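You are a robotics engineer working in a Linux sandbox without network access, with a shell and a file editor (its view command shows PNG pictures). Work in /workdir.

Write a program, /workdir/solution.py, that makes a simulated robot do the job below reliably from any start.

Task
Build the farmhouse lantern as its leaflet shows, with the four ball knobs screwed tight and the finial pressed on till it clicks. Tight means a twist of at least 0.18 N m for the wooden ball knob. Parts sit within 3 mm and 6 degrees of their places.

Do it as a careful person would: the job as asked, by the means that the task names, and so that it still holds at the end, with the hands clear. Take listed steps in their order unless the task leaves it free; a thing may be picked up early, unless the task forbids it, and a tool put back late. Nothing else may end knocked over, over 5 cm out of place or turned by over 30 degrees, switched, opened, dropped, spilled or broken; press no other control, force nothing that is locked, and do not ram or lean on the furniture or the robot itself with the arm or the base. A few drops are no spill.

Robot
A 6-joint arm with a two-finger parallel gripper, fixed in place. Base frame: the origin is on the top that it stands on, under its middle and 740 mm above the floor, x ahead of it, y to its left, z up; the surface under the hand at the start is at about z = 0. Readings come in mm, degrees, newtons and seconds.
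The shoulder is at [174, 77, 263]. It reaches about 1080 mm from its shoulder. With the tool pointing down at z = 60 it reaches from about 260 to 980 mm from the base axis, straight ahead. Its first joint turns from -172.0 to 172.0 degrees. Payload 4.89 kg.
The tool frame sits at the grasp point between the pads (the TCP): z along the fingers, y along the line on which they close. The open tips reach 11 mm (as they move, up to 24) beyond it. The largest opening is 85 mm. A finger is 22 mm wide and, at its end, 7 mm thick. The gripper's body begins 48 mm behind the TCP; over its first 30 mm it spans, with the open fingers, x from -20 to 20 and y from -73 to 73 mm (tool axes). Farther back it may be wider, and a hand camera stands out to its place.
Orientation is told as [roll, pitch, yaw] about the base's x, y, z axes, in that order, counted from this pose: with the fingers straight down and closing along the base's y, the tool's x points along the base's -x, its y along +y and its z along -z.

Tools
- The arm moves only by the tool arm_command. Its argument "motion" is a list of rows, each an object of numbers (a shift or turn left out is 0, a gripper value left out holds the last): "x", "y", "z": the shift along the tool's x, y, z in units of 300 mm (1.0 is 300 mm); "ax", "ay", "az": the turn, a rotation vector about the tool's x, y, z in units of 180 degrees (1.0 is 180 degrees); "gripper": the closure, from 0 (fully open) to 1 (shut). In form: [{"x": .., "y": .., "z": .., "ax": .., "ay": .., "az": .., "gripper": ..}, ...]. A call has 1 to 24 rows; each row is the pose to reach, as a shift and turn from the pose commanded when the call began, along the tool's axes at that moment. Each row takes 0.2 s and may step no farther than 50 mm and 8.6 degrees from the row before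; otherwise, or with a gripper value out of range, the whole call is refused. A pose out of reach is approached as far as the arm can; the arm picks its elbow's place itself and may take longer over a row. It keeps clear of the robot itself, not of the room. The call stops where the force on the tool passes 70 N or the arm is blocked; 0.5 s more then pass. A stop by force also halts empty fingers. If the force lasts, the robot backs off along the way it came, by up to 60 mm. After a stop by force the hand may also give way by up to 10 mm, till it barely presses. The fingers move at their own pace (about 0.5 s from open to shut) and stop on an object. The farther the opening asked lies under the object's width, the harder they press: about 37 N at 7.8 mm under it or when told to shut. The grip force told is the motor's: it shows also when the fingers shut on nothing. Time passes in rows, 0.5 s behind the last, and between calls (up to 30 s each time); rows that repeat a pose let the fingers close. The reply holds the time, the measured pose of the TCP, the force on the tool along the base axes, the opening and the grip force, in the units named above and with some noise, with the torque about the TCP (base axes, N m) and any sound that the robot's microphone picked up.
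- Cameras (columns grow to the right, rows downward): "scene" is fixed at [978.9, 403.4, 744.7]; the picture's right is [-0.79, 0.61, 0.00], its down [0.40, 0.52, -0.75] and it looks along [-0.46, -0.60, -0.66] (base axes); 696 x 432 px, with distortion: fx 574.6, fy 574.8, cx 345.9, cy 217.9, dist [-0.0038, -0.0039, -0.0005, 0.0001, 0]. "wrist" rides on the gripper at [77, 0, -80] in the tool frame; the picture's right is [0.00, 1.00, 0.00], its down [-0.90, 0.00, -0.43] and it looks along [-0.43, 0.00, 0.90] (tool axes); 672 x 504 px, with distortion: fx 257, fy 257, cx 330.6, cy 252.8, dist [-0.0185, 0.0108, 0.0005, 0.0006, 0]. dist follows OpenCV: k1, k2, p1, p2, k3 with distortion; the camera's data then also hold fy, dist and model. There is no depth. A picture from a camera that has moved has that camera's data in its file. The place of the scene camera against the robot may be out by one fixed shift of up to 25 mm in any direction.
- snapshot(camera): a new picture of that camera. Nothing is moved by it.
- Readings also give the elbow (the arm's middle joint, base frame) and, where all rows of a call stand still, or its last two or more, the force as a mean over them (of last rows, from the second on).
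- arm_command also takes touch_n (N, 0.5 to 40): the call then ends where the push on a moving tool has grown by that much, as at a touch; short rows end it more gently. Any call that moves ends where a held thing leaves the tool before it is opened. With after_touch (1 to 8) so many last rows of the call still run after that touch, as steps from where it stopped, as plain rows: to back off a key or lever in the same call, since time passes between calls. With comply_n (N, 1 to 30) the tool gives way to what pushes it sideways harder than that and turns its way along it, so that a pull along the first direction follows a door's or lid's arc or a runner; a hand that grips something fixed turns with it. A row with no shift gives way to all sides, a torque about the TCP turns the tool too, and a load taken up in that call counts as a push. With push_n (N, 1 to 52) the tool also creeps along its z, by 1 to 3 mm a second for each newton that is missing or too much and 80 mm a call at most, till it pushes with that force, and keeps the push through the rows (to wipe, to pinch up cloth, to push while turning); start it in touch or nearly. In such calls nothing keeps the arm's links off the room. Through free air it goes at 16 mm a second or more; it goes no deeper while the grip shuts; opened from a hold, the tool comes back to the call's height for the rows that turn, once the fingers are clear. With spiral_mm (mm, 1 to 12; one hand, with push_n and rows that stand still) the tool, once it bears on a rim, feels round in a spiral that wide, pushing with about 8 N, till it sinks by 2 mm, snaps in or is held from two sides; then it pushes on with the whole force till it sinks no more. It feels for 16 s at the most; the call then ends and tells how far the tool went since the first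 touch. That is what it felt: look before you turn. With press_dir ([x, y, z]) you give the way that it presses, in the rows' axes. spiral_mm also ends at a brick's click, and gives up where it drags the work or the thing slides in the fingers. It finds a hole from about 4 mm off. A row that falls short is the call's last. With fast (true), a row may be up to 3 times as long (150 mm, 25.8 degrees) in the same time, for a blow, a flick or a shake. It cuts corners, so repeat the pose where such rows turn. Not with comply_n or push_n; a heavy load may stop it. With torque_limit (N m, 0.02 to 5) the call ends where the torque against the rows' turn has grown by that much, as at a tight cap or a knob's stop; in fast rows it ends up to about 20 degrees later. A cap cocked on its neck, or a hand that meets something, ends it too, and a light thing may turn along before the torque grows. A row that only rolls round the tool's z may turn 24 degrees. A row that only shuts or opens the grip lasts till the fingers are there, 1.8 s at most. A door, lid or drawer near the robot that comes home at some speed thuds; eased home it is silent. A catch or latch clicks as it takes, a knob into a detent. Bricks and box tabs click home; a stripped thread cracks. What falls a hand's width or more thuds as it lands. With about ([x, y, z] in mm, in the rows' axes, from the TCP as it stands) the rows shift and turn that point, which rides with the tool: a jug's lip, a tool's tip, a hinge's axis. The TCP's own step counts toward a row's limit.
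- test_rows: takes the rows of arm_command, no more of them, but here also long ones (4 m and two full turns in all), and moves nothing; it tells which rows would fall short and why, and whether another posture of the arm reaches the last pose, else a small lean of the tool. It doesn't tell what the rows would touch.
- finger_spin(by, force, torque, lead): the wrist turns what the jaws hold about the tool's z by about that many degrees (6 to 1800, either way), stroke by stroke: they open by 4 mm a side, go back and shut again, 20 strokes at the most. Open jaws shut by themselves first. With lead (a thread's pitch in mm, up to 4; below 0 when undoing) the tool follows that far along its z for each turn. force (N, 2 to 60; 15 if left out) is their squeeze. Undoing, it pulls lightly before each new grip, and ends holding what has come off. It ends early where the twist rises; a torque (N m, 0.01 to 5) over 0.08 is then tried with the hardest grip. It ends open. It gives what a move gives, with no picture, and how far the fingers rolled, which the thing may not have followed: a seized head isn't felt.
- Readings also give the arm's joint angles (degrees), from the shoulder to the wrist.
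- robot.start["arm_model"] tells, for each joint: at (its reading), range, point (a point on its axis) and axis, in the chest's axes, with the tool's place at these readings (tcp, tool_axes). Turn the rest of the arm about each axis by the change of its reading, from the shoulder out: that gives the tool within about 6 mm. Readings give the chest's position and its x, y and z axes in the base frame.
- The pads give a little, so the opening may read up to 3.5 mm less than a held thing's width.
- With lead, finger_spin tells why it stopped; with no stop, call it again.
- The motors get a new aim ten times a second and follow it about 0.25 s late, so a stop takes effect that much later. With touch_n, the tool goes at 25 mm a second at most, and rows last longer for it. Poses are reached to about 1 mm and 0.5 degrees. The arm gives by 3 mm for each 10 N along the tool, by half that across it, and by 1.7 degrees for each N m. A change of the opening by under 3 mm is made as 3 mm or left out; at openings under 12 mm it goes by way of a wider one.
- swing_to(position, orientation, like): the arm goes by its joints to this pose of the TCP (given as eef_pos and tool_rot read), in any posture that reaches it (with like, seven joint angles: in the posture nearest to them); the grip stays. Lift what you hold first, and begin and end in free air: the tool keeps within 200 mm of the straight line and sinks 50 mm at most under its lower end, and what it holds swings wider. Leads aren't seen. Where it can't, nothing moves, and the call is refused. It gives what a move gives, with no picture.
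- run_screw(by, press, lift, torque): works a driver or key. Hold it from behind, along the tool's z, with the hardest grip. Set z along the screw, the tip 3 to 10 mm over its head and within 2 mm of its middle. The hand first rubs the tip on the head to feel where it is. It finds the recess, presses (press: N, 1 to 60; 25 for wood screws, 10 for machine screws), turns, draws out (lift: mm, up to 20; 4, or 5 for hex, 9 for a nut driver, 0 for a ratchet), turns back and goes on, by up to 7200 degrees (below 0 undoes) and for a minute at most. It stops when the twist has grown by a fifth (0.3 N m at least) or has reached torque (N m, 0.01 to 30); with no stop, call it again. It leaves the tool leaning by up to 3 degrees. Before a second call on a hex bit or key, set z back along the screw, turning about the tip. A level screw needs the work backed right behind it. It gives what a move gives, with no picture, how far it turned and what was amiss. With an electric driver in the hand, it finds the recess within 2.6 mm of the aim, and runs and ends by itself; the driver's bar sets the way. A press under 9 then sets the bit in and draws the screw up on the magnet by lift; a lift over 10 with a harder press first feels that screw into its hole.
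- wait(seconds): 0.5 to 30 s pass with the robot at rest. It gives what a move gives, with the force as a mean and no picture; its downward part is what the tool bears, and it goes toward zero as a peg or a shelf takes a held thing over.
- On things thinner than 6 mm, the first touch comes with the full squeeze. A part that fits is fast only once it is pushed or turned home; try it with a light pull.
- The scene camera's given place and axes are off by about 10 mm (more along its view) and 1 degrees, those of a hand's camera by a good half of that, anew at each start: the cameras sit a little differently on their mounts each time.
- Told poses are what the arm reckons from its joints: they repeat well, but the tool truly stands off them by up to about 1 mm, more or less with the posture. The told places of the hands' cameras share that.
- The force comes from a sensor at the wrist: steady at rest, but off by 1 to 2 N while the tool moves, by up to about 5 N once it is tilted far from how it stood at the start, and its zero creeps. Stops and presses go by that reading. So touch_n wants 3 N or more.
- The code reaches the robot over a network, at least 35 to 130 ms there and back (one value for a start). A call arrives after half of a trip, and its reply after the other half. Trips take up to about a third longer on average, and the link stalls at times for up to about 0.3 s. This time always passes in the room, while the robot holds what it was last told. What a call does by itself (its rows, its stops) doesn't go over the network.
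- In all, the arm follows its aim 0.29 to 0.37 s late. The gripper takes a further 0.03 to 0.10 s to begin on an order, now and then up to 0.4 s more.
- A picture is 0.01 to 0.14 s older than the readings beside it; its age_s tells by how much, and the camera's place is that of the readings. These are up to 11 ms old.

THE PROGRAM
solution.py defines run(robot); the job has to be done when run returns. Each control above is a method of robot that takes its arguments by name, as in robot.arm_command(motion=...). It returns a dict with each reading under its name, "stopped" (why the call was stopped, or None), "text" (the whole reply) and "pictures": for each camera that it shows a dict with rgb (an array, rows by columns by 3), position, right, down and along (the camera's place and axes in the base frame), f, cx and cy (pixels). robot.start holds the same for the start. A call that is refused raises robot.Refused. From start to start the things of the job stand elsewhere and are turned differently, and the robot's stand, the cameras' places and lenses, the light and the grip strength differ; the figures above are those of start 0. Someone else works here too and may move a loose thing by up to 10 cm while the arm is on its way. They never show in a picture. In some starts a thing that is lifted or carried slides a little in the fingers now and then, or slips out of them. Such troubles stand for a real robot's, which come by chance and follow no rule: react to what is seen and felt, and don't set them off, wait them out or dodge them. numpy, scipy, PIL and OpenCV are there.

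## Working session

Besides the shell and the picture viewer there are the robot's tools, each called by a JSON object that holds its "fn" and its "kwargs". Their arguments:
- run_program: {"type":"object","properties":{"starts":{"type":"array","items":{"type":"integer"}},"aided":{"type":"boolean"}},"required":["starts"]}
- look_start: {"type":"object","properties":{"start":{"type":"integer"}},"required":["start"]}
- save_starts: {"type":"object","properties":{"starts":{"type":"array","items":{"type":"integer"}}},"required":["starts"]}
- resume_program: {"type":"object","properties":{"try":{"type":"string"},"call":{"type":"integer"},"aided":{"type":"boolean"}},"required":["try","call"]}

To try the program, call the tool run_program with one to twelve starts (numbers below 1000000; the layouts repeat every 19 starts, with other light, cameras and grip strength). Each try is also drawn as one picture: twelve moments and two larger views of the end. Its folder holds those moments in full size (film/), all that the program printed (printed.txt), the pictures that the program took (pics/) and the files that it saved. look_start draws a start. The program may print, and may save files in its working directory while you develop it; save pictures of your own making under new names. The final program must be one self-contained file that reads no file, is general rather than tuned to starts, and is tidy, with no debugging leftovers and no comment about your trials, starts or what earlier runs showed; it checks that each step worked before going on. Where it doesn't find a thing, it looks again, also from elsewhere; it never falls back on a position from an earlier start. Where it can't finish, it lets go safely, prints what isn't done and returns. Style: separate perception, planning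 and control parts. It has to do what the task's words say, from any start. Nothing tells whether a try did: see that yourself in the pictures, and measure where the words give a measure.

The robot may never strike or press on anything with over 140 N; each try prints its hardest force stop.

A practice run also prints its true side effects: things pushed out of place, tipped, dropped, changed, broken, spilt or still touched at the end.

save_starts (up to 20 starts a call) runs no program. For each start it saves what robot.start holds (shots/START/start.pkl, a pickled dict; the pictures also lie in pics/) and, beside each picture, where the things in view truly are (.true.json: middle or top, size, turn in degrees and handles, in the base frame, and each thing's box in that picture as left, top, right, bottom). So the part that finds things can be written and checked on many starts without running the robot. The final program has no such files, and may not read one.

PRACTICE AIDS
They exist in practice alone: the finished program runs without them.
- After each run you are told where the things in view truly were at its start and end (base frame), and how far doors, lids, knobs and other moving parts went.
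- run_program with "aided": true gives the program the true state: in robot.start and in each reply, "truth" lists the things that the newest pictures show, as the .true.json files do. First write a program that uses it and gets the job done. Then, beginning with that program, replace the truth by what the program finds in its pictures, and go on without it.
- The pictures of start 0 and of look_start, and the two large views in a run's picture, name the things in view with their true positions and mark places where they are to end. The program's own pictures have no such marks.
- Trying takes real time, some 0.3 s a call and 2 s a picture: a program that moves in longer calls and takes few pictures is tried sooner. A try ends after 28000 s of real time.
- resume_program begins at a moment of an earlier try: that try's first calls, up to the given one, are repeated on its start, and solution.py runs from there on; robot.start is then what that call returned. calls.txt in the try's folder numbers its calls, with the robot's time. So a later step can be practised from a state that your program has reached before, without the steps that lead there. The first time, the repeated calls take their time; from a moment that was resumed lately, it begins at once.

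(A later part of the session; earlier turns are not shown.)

```bash
cd /workdir && wc -l src/*.py && cat src/50_job.py
```

```text
   114 src/00_head.py
    38 src/10_shapes.py
   197 src/11_solids.py
   116 src/12_kit.py
   149 src/20_camera.py
   113 src/21_fit.py
   252 src/22_search.py
    64 src/23_fixtures.py
   199 src/30_room.py
   253 src/31_plans.py
    94 src/40_arm.py
   463 src/50_job.py
  2052 total


# ======================================================================================================================
# The job
# ======================================================================================================================

TABLE_LOW, TABLE_HIGH = (-150, -600), (1050, 110)
SURVEY = [((600, -100, 290), 0, 0), ((830, -100, 270), 0, 0), ((800, -330, 270), 0, 0), ((800, -350, 270), -70, 0),
          ((600, -370, 290), -90, 0), ((400, -370, 290), -90, 0), ((190, -400, 290), -110, 0), ((130, -400, 290), -170, 0),
          ((300, -280, 290), -180, 0), ((500, -200, 290), -180, 0), ((500, -200, 290), -90, 25), ((500, -250, 290), 0, -20),
          ((400, -130, 290), 70, 0), ((680, -130, 290), 90, 0)]
SEARCH_PLACES = [np.array([x, y, FLOORS[1]]) for x in (30, 280, 540, 800) for y in (-480, -260, -40) if x > 100 or y < -300]
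SEARCH_REACH = 180.0
PROBES = [(0, 0), (0, 0), (1.8, 0), (-1.8, 0), (0, 1.8), (0, -1.8)]
ENTERED = {KNOB: 3.5, FINIAL: 4.0}    # how far these slip on to their pins before they resist
KNOB_TORQUE, KNOB_TIGHT, KNOB_PITCH = 0.26, 0.22, 1.0     # N m asked for, N m accepted, mm a turn
FINIAL_PUSHES = (20, 27, 34, 42)
CONE_HEIGHT = 38.7                    # where the tips of the nearly shut fingers bear on the finial


class Builder:
    def __init__(self, robot):
        self.arm, self.chain = Arm(robot), Chain(robot.start)
        self.room = None
        self.held = None          # the part in the hand, in the tool's frame
        self.width = None         # the opening at which it was gripped
        self.last_place = None    # where a part was last handled
        self.doubts = []          # places where things may not be as they were last seen
        self.fast = False         # whether the part of the present step is screwed tight or has clicked

    # ---- moving ----

    def move(self, *keys, **options):
        """Goes through the key poses; tells whether a touch ended the move."""
        stopped = self.arm.through(*keys, **options)
        if self.held and self.arm.opening < self.width - 5:
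            name, self.held = self.held.shape.name, None
            self.doubts.append(self.arm.tool[:3, 3] * (1, 1, 0))
            raise Slipped(f"the {name} slipped out of the fingers")
        if stopped and "touch_n" not in options or stopped == "out of reach":
            raise Trouble(f"the arm was stopped: {stopped}")
        return bool(stopped)

    def travel(self, goal, opening=None, then=None):
        """Goes over everything to a pose, if the robot can get there and on to a further one."""
        arm = self.arm
        keys = self.room.route(arm.aim, goal, max(arm.opening, opening or 0), self.held)
        ends = [goal] if then is None else [goal, then]
        if not arm.can_follow(keys[:-1] + ends):
            self.room.shunned.append((ends[-1], 2))
            raise OutOfReach("a pose is out of the robot's reach")
        self.move(*keys, opening=opening)

    # ---- looking ----

    def survey(self):
        """Looks over the whole table, calibrates the camera and finds the kit."""
        arm, views = self.arm, []
        self.move(shifted(arm.tool, max(300 - arm.tool[2, 3], 0) * EZ))
        for place, yaw, lean in SURVEY:
            self.move(pose(place, hand_down(yaw, lean)))
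            views.append(arm.look())
        specks = calibrate(arm.camera, views)
        balance_colours(arm.camera, views, TABLE_LOW, TABLE_HIGH)
        parts = find_parts(views, TABLE_LOW, TABLE_HIGH, KIT)
        if not any(part.shape is BASE for part in parts):
            raise Trouble("the base was not found")
        parts = [examine(part, best_views(part, views, 8), parts) if part.shape is BASE else part for part in parts]
        for _ in range(3):
            refine_mount(arm.camera, [(part, best_views(part, views, 8)) for part in parts if part.score > 0.55], parts)
            parts = [fit(part, best_views(part, views, 8), stiffness(3, 3), (3, 2), parts) for part in parts]
        fixtures = Fixtures(Chart(views, TABLE_LOW, TABLE_HIGH), specks, [part for part in parts if part.shape in (BASE, ROOF)])
        self.room = Room(self.chain, fixtures, [tidied(part) for part in parts])
        self.last_place = self.room.base.middle
        trace("survey", *[show(part) for part in self.room.parts], sep="\n")  #D

    def look_at(self, place, count, distance, screens=None):
        """Views of a place from several sides, past the screens or else past all parts round it."""
        views = []
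        if screens is None:
            screens = [part for part in self.room.near(place, 150) if part.distance(place[None])[0] > 12]
        for tool in look_poses(self.room, place, self.arm.yaw, distance, views, screens):
            with contextlib.suppress(OutOfReach):
                self.travel(tool, None if self.held else FULL_OPENING)
                views.append(self.arm.look())
            if len(views) == count:
                break
        return views

    def recheck(self, part, views):
        """Puts a new fit of a loose part in the place of the old one; strikes the part out if it is not there."""
        room = self.room
        room.loose.remove(part)
        seen = examine(part, views, room.near(part.middle, 150))
        trace("examine", show(part), "->", show(seen), len(views))  #D
        sketch(views[-1], [seen], room.near(part.middle, 150), views[:-1])  #D
        if not credible(seen):
            return None
        room.loose.append(seen)
        return seen

    def look_about(self, place):
        """Takes stock of the loose parts round a place."""
        room, views = self.room, self.look_at(place, 4, 210)
        for part in list(room.loose):
            if np.linalg.norm((part.middle - place)[:2]) < SEARCH_REACH and len(best_views(part, views)) > 1:
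                self.recheck(part, best_views(part, views))
        found = find_parts(views, place[:2] - SEARCH_REACH, place[:2] + SEARCH_REACH, room.missing(), room.parts)
        trace("look about", place, [show(part) for part in found])  #D
        room.loose += [part for part in found if credible(part)]

    def find(self, step):
        """A loose part for the step, seen from close by; the table is searched if none is where it was."""
        places = [self.last_place] + sorted(SEARCH_PLACES, key=lambda place: np.linalg.norm(place - self.last_place))
        for _ in range(2 * len(places)):
            part = easiest(self.room, step, self.arm.yaw)
            if part:
                place = part.at(min(part.shape.height / 2, 25))
                views = self.look_at(place, 3 if part.shape is KNOB else 2, 125 + part.shape.radius / 3)
                seen = self.recheck(part, views) if len(views) > 1 else part
                if seen:
                    return seen
                self.look_about(place * (1, 1, 0))
            elif places:
                self.look_about(places.pop(0))
        raise Trouble(f"no {step.shape.name} was found")

    def find_lantern(self):
        """Finds the lantern anew: it may have rocked on the mat's edge, or someone may have moved it."""
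        room = self.room
        views = self.look_at(room.base.middle, 4, 270, screens=[])
        base = find_base(room.base, room.built, views, room.near(room.base.middle, 200)[len(room.lantern):])
        trace("lantern", show(room.base), "->", show(base), len(views))  #D
        if base.score < 0.35:
            raise Trouble("the lantern was not found")
        room.base = base

    def sight(self, step):
        """Sees the held part and what it goes on to in one picture."""
        room, view = self.room, self.arm.look()
        held, landmark = fit_held(self.held, view), room.landmark
        others = [part for part in room.lantern if part.shape is not landmark.shape] + [held]
        seen = fit(landmark, [view], stiffness((3, 3, 0.5), (0.3, 0.3, 2)), (8, 4, 2, 2), others)
        base = room.base.moved(seen.pose @ inv(landmark.pose))
        shown = [held, seen]  #D
        if landmark.shape is ROOF:
            pin = step.pin.moved(base.pose)
            seen_pin = find_pin(pin, view, [held])
            base = base.moved(pose(seen_pin.middle - pin.middle))
            trace("pin %.2f" % seen_pin.score, seen_pin.middle - pin.middle); shown.append(seen_pin)  #D
        now = held.moved(inv(view.tool))  #D
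        trace("sight held %.2f" % held.score, now.pose[:3, 3], (now.pose - self.held.pose)[:3, 3], turn_of(now.pose @ inv(self.held.pose)), "base %.2f" % seen.score, (base.at(178) - room.base.at(178)), turn_of(base.pose @ inv(room.base.pose)))  #D
        sketch(view, shown, others)  #D
        if seen.score < 0.3:
            raise Trouble("the lantern is no longer where it was")
        if held.score < 0.3:
            raise Trouble(f"the {step.shape.name} has shifted in the fingers")
        self.held, room.base = held.moved(inv(view.tool)), base

    def inspect(self, step):
        """Looks from several sides for the step's part on the lantern, at any height."""
        room, seat = self.room, self.room.seat(step)
        views = self.look_at(seat.middle, 3, 190)
        room.threaded = find_threaded(seat, np.arange(0, step.rise, 9), views, room.lantern)
        if not room.threaded:
            self.doubts.append(room.base.middle * (1, 1, 0))

    def is_done(self, step):
        part = self.room.threaded
        return bool(part and part.score and np.linalg.norm(part.middle - self.room.seat(step).middle) < 3.5
                    and (self.fast or step.shape not in (KNOB, FINIAL)))

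    # ---- handling ----

    def take(self, part, grasp):
        arm, room, name = self.arm, self.room, part.shape.name
        tool = grasp.tool(part)
        self.travel(backed(tool, APPROACH), grasp.opening, tool)
        view = arm.look()
        seen = fit(part, [view], stiffness((4, 4, 0.5), (0.7, 0.7, 4)), (8, 4, 2, 2), room.without(part).near(part.middle, 150))
        trace("pregrasp", show(part), "->", show(seen))  #D
        sketch(view, [seen])  #D
        self.last_place = part.middle * (1, 1, 0)
        self.doubts.append(self.last_place)
        if seen.score < 0.55 * part.score or np.linalg.norm(seen.middle - part.middle) > 4:
            raise Trouble(f"the {name} is no longer where it was")
        part.pose = seen.pose
        tool = grasp.tool(part)
        self.move(backed(tool, 35))
        if self.move(tool, pace=10, touch_n=5) and np.linalg.norm((arm.tool - tool)[:3, 3]) > 2.5:
            room.shunned.append((tool, 1))
            raise Trouble(f"the fingers met something on the way to the {name}")
        arm.set_opening(0)
        held = Part(part.shape, inv(grasp.hand))
        held.pose[[0, 2], 3] = (inv(arm.tool) @ part.pose)[[0, 2], 3]
        view = arm.look()  #D
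        trace("gripped %.2f" % fit_held(held, view).score, arm.opening, (fit_held(held, view).moved(inv(view.tool)).pose - held.pose)[:3, 3])  #D
        if not -5 < arm.opening - grasp.width < 3 or (part.shape is RAIL and fit_held(held, arm.look()).score < 0.55):
            raise Trouble(f"the {name} was missed")
        self.doubts.pop()
        self.room = room.without(part)
        self.held, self.width = held, arm.opening
        self.move(shifted(arm.aim, 25 * EZ), pace=15)

    def release(self, spare):
        self.arm.set_opening(self.width + spare)
        self.held = None
        self.move(backed(self.arm.aim, 12), backed(self.arm.aim, APPROACH), pace=30)

    def set_down(self, down):
        """Sets the held part down on the mat."""
        arm, tool = self.arm, down.pose @ inv(self.held.pose)
        self.travel(shifted(tool, 30 * EZ), then=tool)
        self.move(shifted(tool, -4 * EZ), pace=6, touch_n=4)
        trace("down", (arm.tool - tool)[:3, 3])  #D
        self.last_place = down.middle * (1, 1, 0)
        if (arm.tool - tool)[2, 3] > 11:
            self.doubts.append(self.last_place)
            raise Trouble(f"something is in the way of setting the {down.shape.name} down")
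        self.release(10)
        if down.shape is RAIL:
            down = resting(RAIL, spin(EZ, heading(down.pose[:3, 0])), self.last_place + FLOORS[1] * EZ)
        self.room.loose.append(tidied(Part(down.shape, down.pose, 1.0)))

    def put_aside(self):
        """Sets the held part down on a free place, the right way up if the hand's hold allows it."""
        arm, shape = self.arm, self.held.shape
        part, grasp = self.held.moved(arm.tool), Grasp(inv(self.held.pose), self.width, self.width + 10, 0, np.eye(4))
        for rot in (np.eye(3), spin(EY, 90), part.pose[:3, :3]):
            down = clears_floor(shape, rot, grasp) and landing(self.room, part, grasp, rot, arm.yaw)
            if down:
                return self.set_down(down)
        raise Trouble(f"there is no room to set the {shape.name} down")

    def tow(self, part, step):
        """Draws a rail that the hand can't grip into the open, with the corner of a finger in its hole."""
        arm, room = self.arm, self.room
        plan = part.shape is RAIL and part.tilt < STANDING and plan_tow(room, part, step, arm.yaw)
        if not plan:
            raise Trouble(f"the hand can't get at the {step.shape.name}")
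        tool, pull, after = plan
        trace("tow", show(part), tool[:3, 3], pull, show(after))  #D
        self.travel(backed(tool, APPROACH), POKE_OPENING, tool)
        self.move(backed(tool, 25))
        self.move(backed(tool, 12), shifted(tool, 5 * EZ), shifted(tool, -5 * EZ), pace=2.5, touch_n=3)
        self.move(shifted(arm.tool, -0.7 * EZ))
        self.move(shifted(arm.aim, pull), pace=4, touch_n=12)
        self.move(shifted(arm.aim, 12 * EZ), shifted(backed(arm.aim, APPROACH), 12 * EZ), pace=20)
        self.last_place = (part.middle + after.middle) / 2 * (1, 1, 0)
        part.pose = after.pose
        self.look_about(self.last_place)

    def withdraw(self):
        """Gets the hand out from between things."""
        arm = self.arm
        if arm.tool[2, 3] < ROD_TOP + 80:
            if not self.held:
                arm.set_opening(min(arm.opening + 10, FULL_OPENING))
            self.move(backed(arm.aim, 40), shifted(backed(arm.aim, 40), 30 * EZ), pace=20)

    def fetch(self, step):
        """Takes a part for the step in the hand, after standing it up or moving it if need be."""
        for _ in range(5):
            part = self.room.threaded or self.find(step)
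            plan = plan_pick(self.room, part, step, self.arm.yaw)
            if plan is None:
                self.tow(part, step)
                continue
            grasp, down = plan
            trace("plan", show(part), "merit %.0f" % grasp.merit, "lean %.0f" % angle_between((part.pose @ grasp.hand)[:3, 2], -EZ), down and show(down))  #D
            self.take(part, grasp)
            if down is None:
                return
            self.set_down(down)
        raise Trouble(f"the {step.shape.name} does not stay as it is set down")

    def wriggle(self, twist):
        """Circles the held part while it bears lightly on a ledge, so that it slips past it."""
        start = self.arm.aim
        self.move(*(start @ pose((0.7 + 0.5 * share) * level(1080 * share) + (1 + 1.5 * share) * EZ,
                                 spin(EZ, twist * np.sin(4 * np.pi * share))) for share in np.linspace(0, 1, 19)),
                  start @ pose(2.5 * EZ))

    def lower(self, step, aim, short):
        """Lowers the held part from over its entry; tells whether it went as deep as it should."""
        arm, up, stalls, left = self.arm, self.room.base.axis, 0, step.rise
        while True:
            self.move(shifted(aim, (short - 2) * up), pace=5, touch_n=5)
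            before, left = left, (arm.tool - aim)[:3, 3] @ up
            trace("left", left, "rise", step.rise, "short", short, (inv(self.room.seat(step).pose) @ arm.tool @ self.held.pose)[:3, 3])  #D
            if left < (step.rise - ENTERED[step.shape] if step.shape in ENTERED else short + 3.5):
                return True
            stalls += before - left < 8
            if stalls > (1 if left > step.rise - 12 else 3):
                return False
            self.wriggle(0.8 if step.shape in (RAIL, ROOF) else 0)

    def insert(self, step):
        """Threads the held part on and lowers it as far as the hand can go; gives the hand's pose for the seat."""
        room = self.room
        turn = seating(room, step, self.held, self.arm.yaw)
        if turn is None:
            raise Trouble(f"the hand has no room to set the {step.shape.name} on")
        tool, up = seated_hand(room, step, self.held, turn), room.base.axis
        self.travel(shifted(tool, max(step.rise, ROD_TOP - step.seat[2, 3] - 40) * up) @ pose(step.view_from),
                    then=shifted(tool, release_height(room, step, tool)[0] * up))
        if step.entry < ROD_TOP:
            self.sight(step)
        for probe in PROBES:
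            self.move(shifted(seated_hand(room, step, self.held, turn), step.rise * up) @ pose(step.view_from), pace=30)
            self.sight(step)
            aim, up = seated_hand(room, step, self.held, turn) @ pose((*probe, 0)), room.base.axis
            short, gap = release_height(room, step, aim)
            if not gap:
                raise Trouble(f"the hand has no room to set the {step.shape.name} on")
            self.move(shifted(aim, (step.rise + 14) * up), shifted(aim, (step.rise + 5) * up))
            if self.lower(step, aim, short):
                return aim
            self.move(shifted(aim, (step.rise + 10) * up), pace=15)
        raise Trouble(f"the {step.shape.name} does not go on")

    def screw_tight(self, seated):
        """Screws the knob between the fingers down its rod till the twist is high enough."""
        arm, up = self.arm, self.room.base.axis
        for _ in range(5):
            if arm.screw(1440, KNOB_TORQUE, KNOB_PITCH) >= KNOB_TIGHT:
                self.fast = True
                return self.release(14)
            if arm.opening < self.width / 2:
                break
            left = max((arm.tool - seated)[:3, 3] @ up, 0)
            self.move(pose(seated[:3, 3] + left * up, align(arm.tool[:3, 2], -up) @ arm.tool[:3, :3]))
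        raise Trouble("the knob does not get tight")

    def screw_on_further(self, step):
        """Goes back to a knob that is on its rod, and tightens it."""
        room, knob, seat = self.room, self.room.threaded, self.room.seat(step)
        rise = max((knob.middle - seat.middle) @ seat.axis, 0) * seat.axis
        grasp = best_grasp(room.without(knob), seat, top_grasps(seat, (0,)), self.arm.yaw)
        if not grasp:
            raise Trouble("the hand has no room to turn the knob")
        seated, self.width = grasp.tool(seat), grasp.width
        self.travel(backed(seated, APPROACH), grasp.opening, seated)
        self.move(shifted(seated, rise), pace=10, touch_n=5)
        self.screw_tight(seated)

    def press_home(self, step):
        """Presses on the cone of the finial, harder each time, till it clicks."""
        arm, seat = self.arm, self.room.seat(step)
        tool = pose(seat.at(CONE_HEIGHT + tip_reach(POKE_OPENING)), align(arm.tool[:3, 2], -seat.axis) @ arm.tool[:3, :3])
        self.travel(backed(tool, 40), POKE_OPENING, tool)
        self.move(backed(tool, 10))
        for push in FINIAL_PUSHES:
            if not arm.clicked:
                self.move(backed(tool, -1 - 0.7 * push), pace=2.5, touch_n=push)
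                trace("pressed", push, (inv(tool) @ arm.tool)[:3, 3])  #D
        arm.through(backed(tool, 10), pace=10, opening=30)
        self.move(backed(tool, 50))
        self.fast = arm.clicked

    def nudge(self, step):
        """Pushes down the higher end of a rail that has jammed on its rods."""
        seat = self.room.seat(step)
        plan = plan_nudge(self.room, self.room.threaded, seat, self.arm.yaw)
        if not plan:
            raise Trouble("the hand can't get at the jammed rail")
        first, last = plan
        trace("nudge", first[:3, 3], last[:3, 3], first[:3, 2])  #D
        above = shifted(first, 8 * seat.axis)
        self.travel(backed(above, APPROACH), POKE_OPENING, last)
        self.move(above, pace=20)
        self.move(shifted(last, -3 * seat.axis), pace=3, touch_n=10)
        self.move(above, backed(above, APPROACH), pace=20)

    def set_on(self, step):
        """Puts the held part on the lantern, and makes it fast if it is a knob or the finial."""
        self.fast = self.arm.clicked = False
        try:
            seated = self.insert(step)
        except Slipped:
            if np.linalg.norm((self.doubts[-1] - self.room.base.middle)[:2]) < BASE.radius:
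                self.room.threaded = self.room.seat(step)
            raise
        self.room.threaded, self.held = self.room.seat(step), None
        if step.shape is KNOB:
            return self.screw_tight(seated)
        self.release(10)
        if step.shape is FINIAL:
            self.press_home(step)

    def advance(self, step):
        """Does what the step still needs, and takes a look at the outcome."""
        part = self.room.threaded
        if part and step.shape is KNOB:
            self.screw_on_further(step)
        elif part and step.shape is FINIAL:
            self.press_home(step)
        elif part and step.shape is RAIL and (inv(self.room.base.pose) @ part.pose)[2, 3] < LEDGE - 6:
            self.nudge(step)
        else:
            self.fetch(step)
            self.set_on(step)
        seat = self.room.seat(step)
        self.room.threaded = find_threaded(seat, (0,), [self.arm.look()], self.room.lantern) or seat

    # ---- the whole job ----

    def recover(self, step):
        """Gets back to a known state after a trouble: the hand free and empty, and the table as it is now."""
        self.withdraw()
        self.find_lantern()
        if self.room.threaded:
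            self.inspect(step)
        while self.doubts and not self.room.threaded:
            self.look_about(self.doubts.pop())
        if self.held:
            self.put_aside()

    def do_step(self, step):
        for attempt in range(10):
            try:
                if attempt:
                    self.recover(step)
                if not self.is_done(step):
                    self.advance(step)
                if not self.is_done(step):
                    raise Trouble(f"the {step.shape.name} is not firmly on its seat")
                self.room.built.append(step)
                self.room.threaded, self.doubts = None, []
                return
            except Trouble as trouble:
                trace("TROUBLE", trouble)  #D
                last = trouble
        raise last

    def build(self):
        if self.room is None:
            self.survey()
        for step in leaflet_steps()[len(self.room.built):]:
            checkpoint(self, step)  #D
            self.do_step(step)

    def leave(self):
        """Lets go of what is held, and takes the hand well clear."""
        for action in (self.withdraw, self.put_aside):
            with contextlib.suppress(Trouble):
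                if self.held:
                    action()
        with contextlib.suppress(Trouble):
            self.withdraw()
            self.move(shifted(self.arm.aim, max(380 - self.arm.tool[2, 3], 0) * EZ))


def run(robot):
    builder = Builder(robot)
    resume(builder)  #D
    try:
        builder.build()
        print("The lantern is built.")
    except Trouble as trouble:
        rest = leaflet_steps()[len(builder.room.built) if builder.room else 0:]
        print(f"Stopped because {trouble}. Not done: {', '.join(step.shape.name for step in rest)}.")
    builder.leave()
```

```bash
cd /workdir && cat src/31_plans.py src/30_room.py
```

```text
LEAST_GAP = 2.5
POKE_OPENING = 5.0            # of the fingers, when they push or draw with their tips
STANDING = 22.0               # a part that is tilted less counts as standing


@dataclass
class Grasp:
    """A hold on a part."""
    hand: np.ndarray          # in the part's frame
    width: float
    opening: float
    merit: float
    skew: np.ndarray          # of the hand while it closes; the pads then roll the part square

    def tool(self, part):
        return part.pose @ self.skew @ self.hand


def holds(point, rot, depth, width, merit, roll=0):
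    """Grasps of one point with the tips that far beyond it, with a wide and a narrow opening."""
    hand = pose(point, rot) @ pose((0, 0, depth - tip_reach(width)))
    return [Grasp(hand, width, width + spare, merit + spare / 4, about(point, spin(EX, roll))) for spare in (18, 10)]


def top_grasps(part, leans, shifts=(0,), raises=(0, 3), rolls=(0,)):
    """Holds on a standing part; only a rail can be taken off its middle, or with the hand rolled to a side."""
    grip, grasps = GRIPS[part.shape], []
    if part.shape is not RAIL:
        shifts = rolls = (0,)
    for turn, lean, shift, higher, roll in itertools.product(grip.turns, leans, shifts, raises, rolls):
        sine, aslant = np.sin(np.radians(lean)), 0.21 * abs(roll)
        point = shift * EX - 7 * sine * level(turn) + (grip.tips + higher + 11 * abs(sine) + aslant) * EZ
        if grip.tips + higher + 2 * aslant < part.shape.height - 4:
            grasps += holds(point, hand_down(turn, lean), 0, grip.width,
                            -2 * higher - abs(lean) / 3 - abs(shift) / 5 - abs(roll) / 2, roll)
    return grasps


def side_grasps(part, new_tilt):
    """Holds across a round part that does not stand; the hand's lean is shared between now and the new tilt."""
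    grip = GRIPS[part.shape]
    return [grasp for off in (0, -5, 5, -10, 10, -20, 20, -32, 32, -45, 45) for turn in (0, 180)
            for depth in (1.3, 2.5, 4, 6, 9, 13) if depth < grip.width / 2 and abs(part.tilt - new_tilt) / 2 + abs(off) < 62
            for grasp in holds((0, 0, grip.waist), spin(EY, off - (part.tilt + new_tilt) / 2) @ hand_down(turn), depth,
                               grip.width, 3 * np.log(depth) - abs(off) / 8)]


def ball_grasps(part):
    """Holds on a knob from any side, however it lies."""
    return [grasp for yaw in range(0, 360, 20) for lean in (0, -18, 18, -35, 35) for depth in (3, 6)
            for grasp in holds((0, 0, KNOB.height / 2), part.pose[:3, :3].T @ hand_down(yaw, lean), depth, KNOB.height,
                               depth / 2 - abs(lean) / 5)]


def edge_grasps(part):
    """Holds on the faces of a rail that stands on its narrow side."""
    side = np.sign(part.pose[2, 1])
    return [grasp for turn in (0, 180) for lean in (0, -15, 15, -30, 30) for shift in (0, -20, 20)
            for grasp in holds((shift, 7 * side, RAIL.height / 2), spin(EX, -90 * side) @ hand_down(turn, lean), 4,
                               RAIL.height, -abs(lean) / 2 - abs(shift) / 5)]


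def best_grasp(room, part, grasps, yaw, usable=None):
    """The grasp with the best mix of merit, room for the hand and a short turn from yaw; None if there is none."""
    obstacles, best = room.without(part).obstacles(part.middle), None
    for grasp in grasps:
        grasp.merit -= abs(wrap(hand_yaw(grasp.tool(part)) - yaw)) / 90
    for grasp in sorted(grasps, key=lambda option: -option.merit):
        tool = grasp.tool(part)
        needed = max(LEAST_GAP, best.merit - grasp.merit if best else 0)
        if needed < 10 and room.hand_gap(tool, grasp.width, obstacles) > LEAST_GAP:
            gap = min(room.way_gap(tool, grasp.opening, obstacles, needed), 10)
            if gap > needed and (usable is None or usable(grasp)):
                grasp.merit += gap
                best = grasp
    return best


def seated_hand(room, step, held, turn):
    """The hand's pose with the held part on its seat, turned so far about the seat's axis."""
    return room.seat(step).pose @ pose(rot=spin(EZ, turn)) @ inv(held.pose)


def release_height(room, step, tool):
    """How far short of the seat the hand has to let go, and its gap there; the gap is 0 if it has no room."""
    obstacles = room.obstacles(room.base.middle)
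    for short in np.arange(0, step.rise - 20, 3.0) if step.shape is RAIL else (0,):
        gap = room.hand_gap(shifted(tool, short * room.base.axis), GRIPS[step.shape].width + 8, obstacles)
        if gap > 3:
            return short, gap
    return 0, 0.0


def seating(room, step, held, yaw):
    """The best turn about the seat's axis in which to set the held part on; None if none will do."""
    obstacles, best, best_merit = room.obstacles(room.base.middle), None, -np.inf
    for turn in GRIPS[step.shape].turns:
        tool = seated_hand(room, step, held, turn)
        short, gap = release_height(room, step, tool)
        merit = min(gap, 10 if short == 0 else 3) - short / 3 - abs(wrap(hand_yaw(tool) - yaw)) / 90
        if gap and merit > best_merit and all(room.reachable(shifted(tool, up * room.base.axis), obstacles)
                                              for up in (short, max(ROD_TOP - step.seat[2, 3], 0) + 40)):
            best, best_merit = turn, merit
    return best


def direct_grasp(room, part, step, yaw):
    """A grasp with which the part can go straight on to the lantern."""
    if part.tilt > STANDING:
        return None
    grasps = top_grasps(part, (0, -12, 12) if part.shape in (RAIL, ROOF) else (0,), (0, -18, 18))
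    return best_grasp(room, part, grasps, yaw,
                      lambda grasp: seating(room, step, Part(part.shape, inv(grasp.hand)), yaw) is not None)


def detours(part):
    """Ways to bring a part into a better state, best first: grasps, and the turn in which to set it down."""
    if part.tilt <= STANDING:
        yield top_grasps(part, (0, -12, 12, -24, 24), (0, -25, 25)), np.eye(3)
        yield top_grasps(part, range(-48, 49, 12), (0, -25, 25, -45, 45), (0, 3, 6.8), (0, -8, 8, -15, 15)), np.eye(3)
    elif part.shape is RAIL:
        yield edge_grasps(part), spin(EX, 46 * np.sign(part.pose[2, 1]))
    elif part.shape is not ROOF:
        yield side_grasps(part, 0), np.eye(3)
        yield side_grasps(part, 90), spin(EY, 90)
    if part.shape is KNOB:
        yield ball_grasps(part), part.pose[:3, :3]


def clears_floor(shape, rot, grasp):
    """Whether the hand stays above the floor when it sets the part down turned like rot."""
    tool = resting(shape, rot, np.zeros(3)).pose @ grasp.hand
    return apply(tool, hand_hulls(round(grasp.width))[0])[:, 2].min() > 1.0


def landing(room, part, grasp, rot, yaw):
    """The part as it would rest on a free, flat place near by, turned like rot; None if there is no such place."""
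    shape, fixtures = part.shape, room.fixtures
    spots = apply(fixtures.mat_frame, [(x, y, FLOORS[1]) for x in np.arange(-fixtures.mat_half[0], fixtures.mat_half[0], 25)
                                       for y in np.arange(-fixtures.mat_half[1], fixtures.mat_half[1], 25)])
    things = room.obstacles(part.middle, 2000)
    things = things[things[:, 2] > FLOORS[1]]
    space = np.minimum(cKDTree(things[:, :2]).query(spots[:, :2])[0], fixtures.inside_mat(spots) + 25)
    reach = np.linalg.norm(spots - room.chain.hub, axis=1)
    cost = (np.linalg.norm(spots - part.middle, axis=1) / 5 - np.minimum(space - shape.radius, 110)
            + np.maximum(abs(reach - 570) - 150, 0) + np.maximum(220 - spots[:, 0], 0))
    order = np.argsort(cost)
    for spot in spots[order[space[order] > 40]][:60]:
        obstacles = room.obstacles(spot)
        options = [resting(shape, spin(EZ, turn) @ rot, spot) for turn in range(0, 360, 30)]
        for down in sorted(options, key=lambda option: abs(wrap(hand_yaw(option.pose @ grasp.hand) - yaw))):
            if (fixtures.inside_mat(down.surface).min() > 8 and down.distance(things).min() > 20
                    and room.way_gap(down.pose @ grasp.hand, grasp.width + 8, obstacles, 12)
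                    and (down.tilt < 60 or best_grasp(room, tidied(down), upright_grasps(tidied(down)), yaw))):
                return down
    return None


def upright_grasps(part):
    return [grasp for grasp in side_grasps(part, 0) if clears_floor(part.shape, np.eye(3), grasp)]


def plan_pick(room, part, step, yaw):
    """How to take a part: a grasp, and where to set it down if it can't go straight on to the lantern; or None."""
    room = room.without(part)
    grasp = direct_grasp(room, part, step, yaw)
    if grasp:
        return grasp, None
    for grasps, rot in detours(part):
        grasp = best_grasp(room, part, [grasp for grasp in grasps if clears_floor(part.shape, rot, grasp)], yaw)
        down = grasp and landing(room, part, grasp, rot, hand_yaw(grasp.tool(part)))
        if down:
            return grasp, down
    return None


def poke(point, rot):
    """The pose of the nearly shut hand, so turned, with the lowest corner of its fingers at a point."""
    corners = box_corners((-11, -POKE_OPENING / 2 - 7, 0), (11, POKE_OPENING / 2 + 7, tip_reach(POKE_OPENING)))
    return pose(point - min(corners @ rot.T, key=lambda corner: corner[2]), rot)


def plan_nudge(room, rail, seat, yaw):
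    """For a rail that has jammed askew on its rods: poses that touch its higher end and push it home; or None."""
    obstacles, options = room.without(rail).obstacles(rail.middle), []
    end = 1 if rail.pose[:3, 0] @ seat.axis > 0 else -1
    for along, way, lean, turn in itertools.product((30, 58), range(0, 360, 30), (25, 40), range(0, 360, 45)):
        rot = spin(level(way + 90), lean) @ hand_down(turn)
        first, last = (poke(part.at(RAIL.height, end * along), rot) for part in (rail, seat))
        gap = min(room.hand_gap(tool, POKE_OPENING, obstacles) for tool in (first, last))
        options.append((min(gap, 10) - lean / 20 - abs(wrap(turn - yaw)) / 90, first, last))
    for _, first, last in sorted(options, key=lambda option: -option[0])[:60]:
        if all(room.way_gap(tool, POKE_OPENING, obstacles, LEAST_GAP) for tool in (shifted(first, 8 * seat.axis), last)):
            return first, last
    return None


def towed(rail, hole, pull):
    """A rail after one of its holes was drawn along; the other end trails."""
    end = hole + pull
    tail = 2 * rail.at(RAIL.height) - hole
    for place in np.linspace(hole, end, 8):
        tail = place + 2 * ROD_OFFSET * unit((tail - place) * (1, 1, 0))
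    return Part(RAIL, pose((end + tail) / 2 - RAIL.height * EZ, spin(EZ, heading(end - tail))))


def plan_tow(room, rail, step, yaw):
    """For a rail that can't be gripped: a pose with a finger's corner in its hole, and a pull that frees it; or None."""
    room = room.without(rail)
    obstacles, options = room.obstacles(rail.middle), []
    things = obstacles[obstacles[:, 2] > FLOORS[1]]
    for end, way, turn in itertools.product((-ROD_OFFSET, ROD_OFFSET), range(0, 360, 20), range(45, 360, 90)):
        hole, rot = rail.at(RAIL.height, end), spin(level(way + 90), 40) @ hand_down(way + turn)
        hole[2] = room.fixtures.floor(hole) + RAIL.height
        tool = poke(hole, rot)
        gap = room.way_gap(tool, POKE_OPENING, obstacles, LEAST_GAP)
        for pull in (far * level(way + aside) for aside in (0, -25, 25, -50, 50) for far in (60, 100) if gap):
            after = towed(rail, hole, pull)
            if room.fixtures.floor(hole + pull) == room.fixtures.floor(hole):
                merit = min(gap, 6) * 3 + min(after.distance(things, 60).min(), 50) - abs(wrap(hand_yaw(tool) - yaw)) / 90
                options.append((merit, tool, pull, after))
    for _, tool, pull, after in sorted(options, key=lambda option: -option[0])[:40]:
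        if (all(room.way_gap(shifted(tool, share * pull), POKE_OPENING, obstacles, LEAST_GAP) for share in (0.25, 0.5, 0.75, 1))
                and plan_pick(room, after, step, yaw)):
            return tool, pull, after
    return None


def easiest(room, step, yaw):
    """The loose part that suits the step best, or None."""
    def ease(part):
        grasp = direct_grasp(room, part, step, yaw)
        return (grasp.merit if grasp else -30) + 20 * part.score - np.linalg.norm(part.middle - room.base.middle) / 100

    parts = [part for part in room.loose if part.shape is step.shape]
    return max(parts, key=ease) if len(parts) > 1 else next(iter(parts), None)


def look_poses(room, place, yaw, distance, views, screens):
    """Yields poses from which the camera sees a place past the screens, from another side than in the views so far."""
    obstacles = room.obstacles(place)
    options = [(abs(turn) / 15 + lean / 10 + farther / 15,
                backed(pose(place, spin(level(side), lean) @ hand_down(yaw + turn)), distance + farther))
               for turn in (0, -45, 45, -90, 90, -135, 135, 180) for lean in (0, 20, 36) for farther in (0, 45, 100)
               for side in range(0, 360, 45 if lean else 360)]
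    for _, tool in sorted(options, key=lambda option: option[0]):
        sight = apply(tool, CAMERA_PLACE) - place
        if (angle_between(sight, EZ) < 48 and all(angle_between(sight, view.eye - place) > 25 for view in views)
                and all(screen.distance(place + unit(sight) * SIGHT_STEPS[4:, None]).min() > 10 for screen in screens)
                and room.hand_gap(tool, FULL_OPENING, obstacles) > 15 and room.reachable(tool, obstacles)):
            yield tool


# ======================================================================================================================
# Planning
# ======================================================================================================================

APPROACH = 70.0               # the last stretch to a part runs this far along the fingers


def backed(tool, distance):
    return shifted(tool, -distance * tool[:3, 2])


class Chain:
    """The arm's joints, as the robot describes them."""
    REAR_LIMIT = -120.0       # the room behind the robot is unseen, so its joints stay ahead of this x
    SWING_LIMIT = -105.5      # beyond this angle of the first joint the forearm nears the post on the stand
    ELBOW_RANGE = (12.0, 157.0)
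    SPARE = np.array([5, 5, 0, 5, 5, 12])
    OVERHANG = 32.0           # the forearm reaches this far past the wrist's first joint

    def __init__(self, start):
        model, chest = start["arm_model"], pose(start["chest position"], np.array(start["chest axes"]).T)
        used = np.flatnonzero(np.any(model["axis"], axis=1))
        self.rest, self.limits = np.array(model["at"])[used], np.array(model["range"])[used]
        self.limits += np.c_[self.SPARE, -self.SPARE]
        self.limits[0, 0], self.limits[2] = self.SWING_LIMIT, self.ELBOW_RANGE
        self.points = apply(chest, np.array(model["point"])[used])
        self.axes = unit(np.array(model["axis"])[used] @ chest[:3, :3].T)
        self.tool = chest @ pose(model["tcp"], Rotation.from_matrix(np.array(model["tool_axes"]).T).as_matrix())
        self.hub = self.points[0] * (1, 1, 0)
        self.hand_length = (self.tool[:3, 3] - self.points[4]) @ self.tool[:3, 2]

    def forward(self, joints):
        """The tool's pose, and a point on and the direction of each joint's axis."""
        frame, points, axes = np.eye(4), [], []
        for point, axis, angle in zip(self.points, self.axes, joints - self.rest):
            points.append(apply(frame, point))
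            axes.append(frame[:3, :3] @ axis)
            frame = frame @ about(point, spin(axis, angle))
        return frame @ self.tool, np.array(points), np.array(axes)

    def wrist(self, tool):
        """Bearing and reach of the point where the last two axes meet."""
        place = backed(tool, self.hand_length)[:3, 3] - self.hub
        return np.array([heading(place), np.hypot(*place[:2])])

    def angles(self, target):
        """Joint angles for a pose in the posture of the start, or None."""
        joints, swing = self.rest.copy(), wrap(self.wrist(target)[0] - self.wrist(self.tool)[0])
        joints[0] += swing
        joints[-1] += swing - wrap(hand_yaw(target) - hand_yaw(self.tool))
        for _ in range(25):
            tool, points, axes = self.forward(joints)
            error = np.r_[target[:3, 3] - tool[:3, 3], 5 * turn_of(target @ inv(tool))]
            if np.linalg.norm(error) < 1:
                return np.r_[joints[:-1], wrap(joints[-1])]
            slopes = np.c_[np.radians(np.cross(axes, tool[:3, 3] - points)), 5 * axes].T
            step = np.linalg.solve(slopes.T @ slopes + 0.05 * np.eye(len(joints)), slopes.T @ error)
            joints += step * min(1, 25 / abs(step).max())
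        return None

    def links(self, target):
        """Points along the forearm and the wrist at a pose; None where the arm can't hold it clear of itself."""
        joints = self.angles(target)
        if joints is None or (joints < self.limits[:, 0]).any() or (joints > self.limits[:, 1]).any() or joints[4] < 20:
            return None
        points = self.forward(joints)[1]
        hand = np.linspace(target[:3, 3], backed(target, self.hand_length)[:3, 3], 6)
        if (points[2:, 0].min() < self.REAR_LIMIT or np.linalg.norm(hand - points[1], axis=1).min() < 155
                or np.linalg.norm(points[3] - self.hub - 150 * EZ) < 180):
            return None
        forearm = np.linspace(points[2], points[3] + self.OVERHANG * unit(points[3] - points[2]), 15)
        corners = [*points[3:5], hand[-1], points[5]]
        return np.vstack([forearm] + [np.linspace(a, b, 5) for a, b in zip(corners, corners[1:])])


class Room:
    """What is known of the table: the fixtures, the lantern so far and the loose parts."""
    STAND = np.vstack([Block((364, 436), 38, 70).surface(6.0) - 30 * EX,
                       Lathe([(0, 0), (150, 0), (150, 38), (0, 38)]).surface(10.0),
                       Lathe([(0, 72), (36, 72), (36, 800), (0, 800)], (-153, -145)).surface(12.0)])
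    LINK_RADIUS, FAR, FLOOR_GAP = 53.0, 25.0, 0.4
    TALLEST_LOOSE = 95.0
    WALLS = np.array([-215.0, -660.0])      # the arm stays at greater x and y than these

    def __init__(self, chain, fixtures, parts):
        self.chain, self.fixtures = chain, fixtures
        self.base = next(part for part in parts if part.shape is BASE)
        self.loose = [part for part in parts if part.shape is not BASE]
        self.built = []
        self.threaded = None      # a part that is on the lantern, while its step is not yet done
        self.shunned = []         # poses that failed, each with the tool's axis that mattered

    def seat(self, step):
        return Part(step.shape, self.base.pose @ step.seat)

    @property
    def lantern(self):
        return [self.base] + [self.seat(step) for step in self.built]

    @property
    def landmark(self):
        """The part of the lantern that shows best from above."""
        return [part for part in self.lantern if part.shape in (BASE, ROOF)][-1]

    @property
    def parts(self):
        return self.lantern + self.loose + ([self.threaded] if self.threaded else [])

    def missing(self):
        return {shape: count - sum(part.shape is shape for part in self.parts) for shape, count in KIT.items()}

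    def without(self, part):
        """The room as it would be with a part taken out that is not yet built in."""
        other = copy.copy(self)
        other.loose = [loose for loose in self.loose if loose is not part]
        other.threaded = None if part is self.threaded else self.threaded
        return other

    def near(self, place, reach):
        return [part for part in self.parts if np.linalg.norm((part.middle - place)[:2]) < reach + part.shape.radius]

    def obstacles(self, place, reach=420.0):
        points = np.vstack([self.STAND, self.fixtures.points] + [part.surface for part in self.near(place, reach)])
        return points[np.linalg.norm(points[:, :2] - place[:2], axis=1) < reach]

    def hand_gap(self, tool, opening, obstacles):
        """The least distance of the hand from the obstacles, FAR at the most; mat and table count only at a touch."""
        corners, hulls = hand_hulls(round(opening))
        local = apply(inv(tool), obstacles)
        close = ((local > corners.min(0) - self.FAR) & (local < corners.max(0) + self.FAR)).all(1)
        gaps = np.min([(local[close] @ planes[:, :3].T + planes[:, 3]).max(1) for planes in hulls], axis=0)
        on_mat = obstacles[close, 2] == FLOORS[1]
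        corners = apply(tool, corners)
        if min(corners[:, 2].min() - FLOORS[0], gaps[on_mat].min(initial=self.FAR)) < self.FLOOR_GAP:
            return 0.0
        return min(gaps[~on_mat].min(initial=self.FAR), (corners[:, :2] - self.WALLS).min())

    def reachable(self, tool, obstacles):
        """Whether the arm can hold this pose with its links clear of everything."""
        if any(np.linalg.norm((tool - bad)[:3, 3]) < 12 and angle_between(tool[:3, axis], bad[:3, axis]) < 7
               for bad, axis in self.shunned):
            return False
        links = self.chain.links(tool)
        return links is not None and (links - (*self.WALLS, 20)).min() > 50 and not self.grazes(links, obstacles)

    def grazes(self, links, obstacles):
        high = obstacles[obstacles[:, 2] > links[:, 2].min() - self.LINK_RADIUS]
        return bool(len(high)) and cKDTree(links).query(high, distance_upper_bound=self.LINK_RADIUS)[0].min() < np.inf

    def way_gap(self, tool, opening, obstacles, needed):
        """The hand's least gap at a pose and on its way there; 0 if that is under what is needed, or out of reach."""
        above = backed(tool, APPROACH)
        stages = [backed(tool, back) for back in (0, 20, 45)] + [shifted(above, up * EZ) for up in (0, 45, 90)]
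        gap = self.FAR
        for stage in stages:
            gap = min(gap, self.hand_gap(stage, opening, obstacles))
            if gap < needed:
                return 0.0
        return gap if all(self.reachable(stages[index], obstacles) for index in (0, 3, 5)) else 0.0

    def route(self, start, goal, opening, held=None):
        """Key poses from one pose to another: up, round the robot above all that is on the way, and down."""
        chain, turn = self.chain, wrap(hand_yaw(goal) - hand_yaw(start))
        first, last = chain.angles(start), chain.angles(goal)
        if first is not None and last is not None:
            by_joints = (last - first)[0] - (last - first)[-1]
            turn = by_joints + wrap(turn - by_joints)
        leans = [turn_of(end[:3, :3] @ hand_down(hand_yaw(end)).T) for end in (start, goal)]
        count = int(max(np.linalg.norm((goal - start)[:2, 3]) / 38, (abs(turn) + np.linalg.norm(leans[1] - leans[0])) / 7.5)) + 2
        load = np.vstack([hand_hulls(round(opening))[0]] + ([held.surface[::5]] if held else []))
        arc = []
        for (bearing, reach), lean, yaw in zip(np.linspace(chain.wrist(start), chain.wrist(goal), count),
                                               np.linspace(*leans, count), hand_yaw(start) + np.linspace(0, turn, count)):
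            rot = spin(lean) @ hand_down(yaw)
            wrist = chain.hub + reach * level(bearing)
            wrist[1] = max(wrist[1], min(backed(end, chain.hand_length)[1, 3] for end in (start, goal)) - 15)
            frame = pose(wrist + chain.hand_length * rot[:, 2] * (1, 1, 0), rot)
            arc.append(shifted(frame, (*np.maximum(self.WALLS - apply(frame, load)[:, :2].min(0), 0), 0)))
        obstacles = self.obstacles((start + goal)[:3, 3] / 2, np.linalg.norm((goal - start)[:2, 3]) / 2 + 320)[::2]
        obstacles = obstacles[(obstacles[:, 2] > FLOORS[1]) & (obstacles[:, 2] < 320)]
        lantern = np.vstack([part.surface for part in self.near(self.base.middle, 50)])
        heights = np.zeros(len(arc))
        for index, frame in enumerate(arc):
            for points in (apply(frame, load[load[:, 2] > -60]), apply(frame, load[load[:, 2] <= -60])):
                under = ((obstacles[:, :2] > points[:, :2].min(0) - 18) & (obstacles[:, :2] < points[:, :2].max(0) + 18)).all(1)
                top = max(obstacles[under, 2].max(initial=0) + 20, self.TALLEST_LOOSE + 8)
                heights[index] = max(heights[index], top - points[:, 2].min())
            for _ in range(6):
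                links = chain.links(shifted(frame, (heights[index] - 15) * EZ))
                if links is None or not self.grazes(links, lantern):
                    break
                heights[index] += 25
        heights = ndimage.maximum_filter1d(heights, 3)
        heights[[0, -1]] = np.maximum(heights[[0, -1]], (start[2, 3], goal[2, 3]))
        heights = (heights - 35 * abs(np.arange(len(arc)) - np.arange(len(arc))[:, None])).max(1)
        heights = np.minimum(np.maximum.accumulate(heights), np.maximum.accumulate(heights[::-1])[::-1])
        return [shifted(frame, height * EZ) for frame, height in zip(arc, heights)] + [goal]
```

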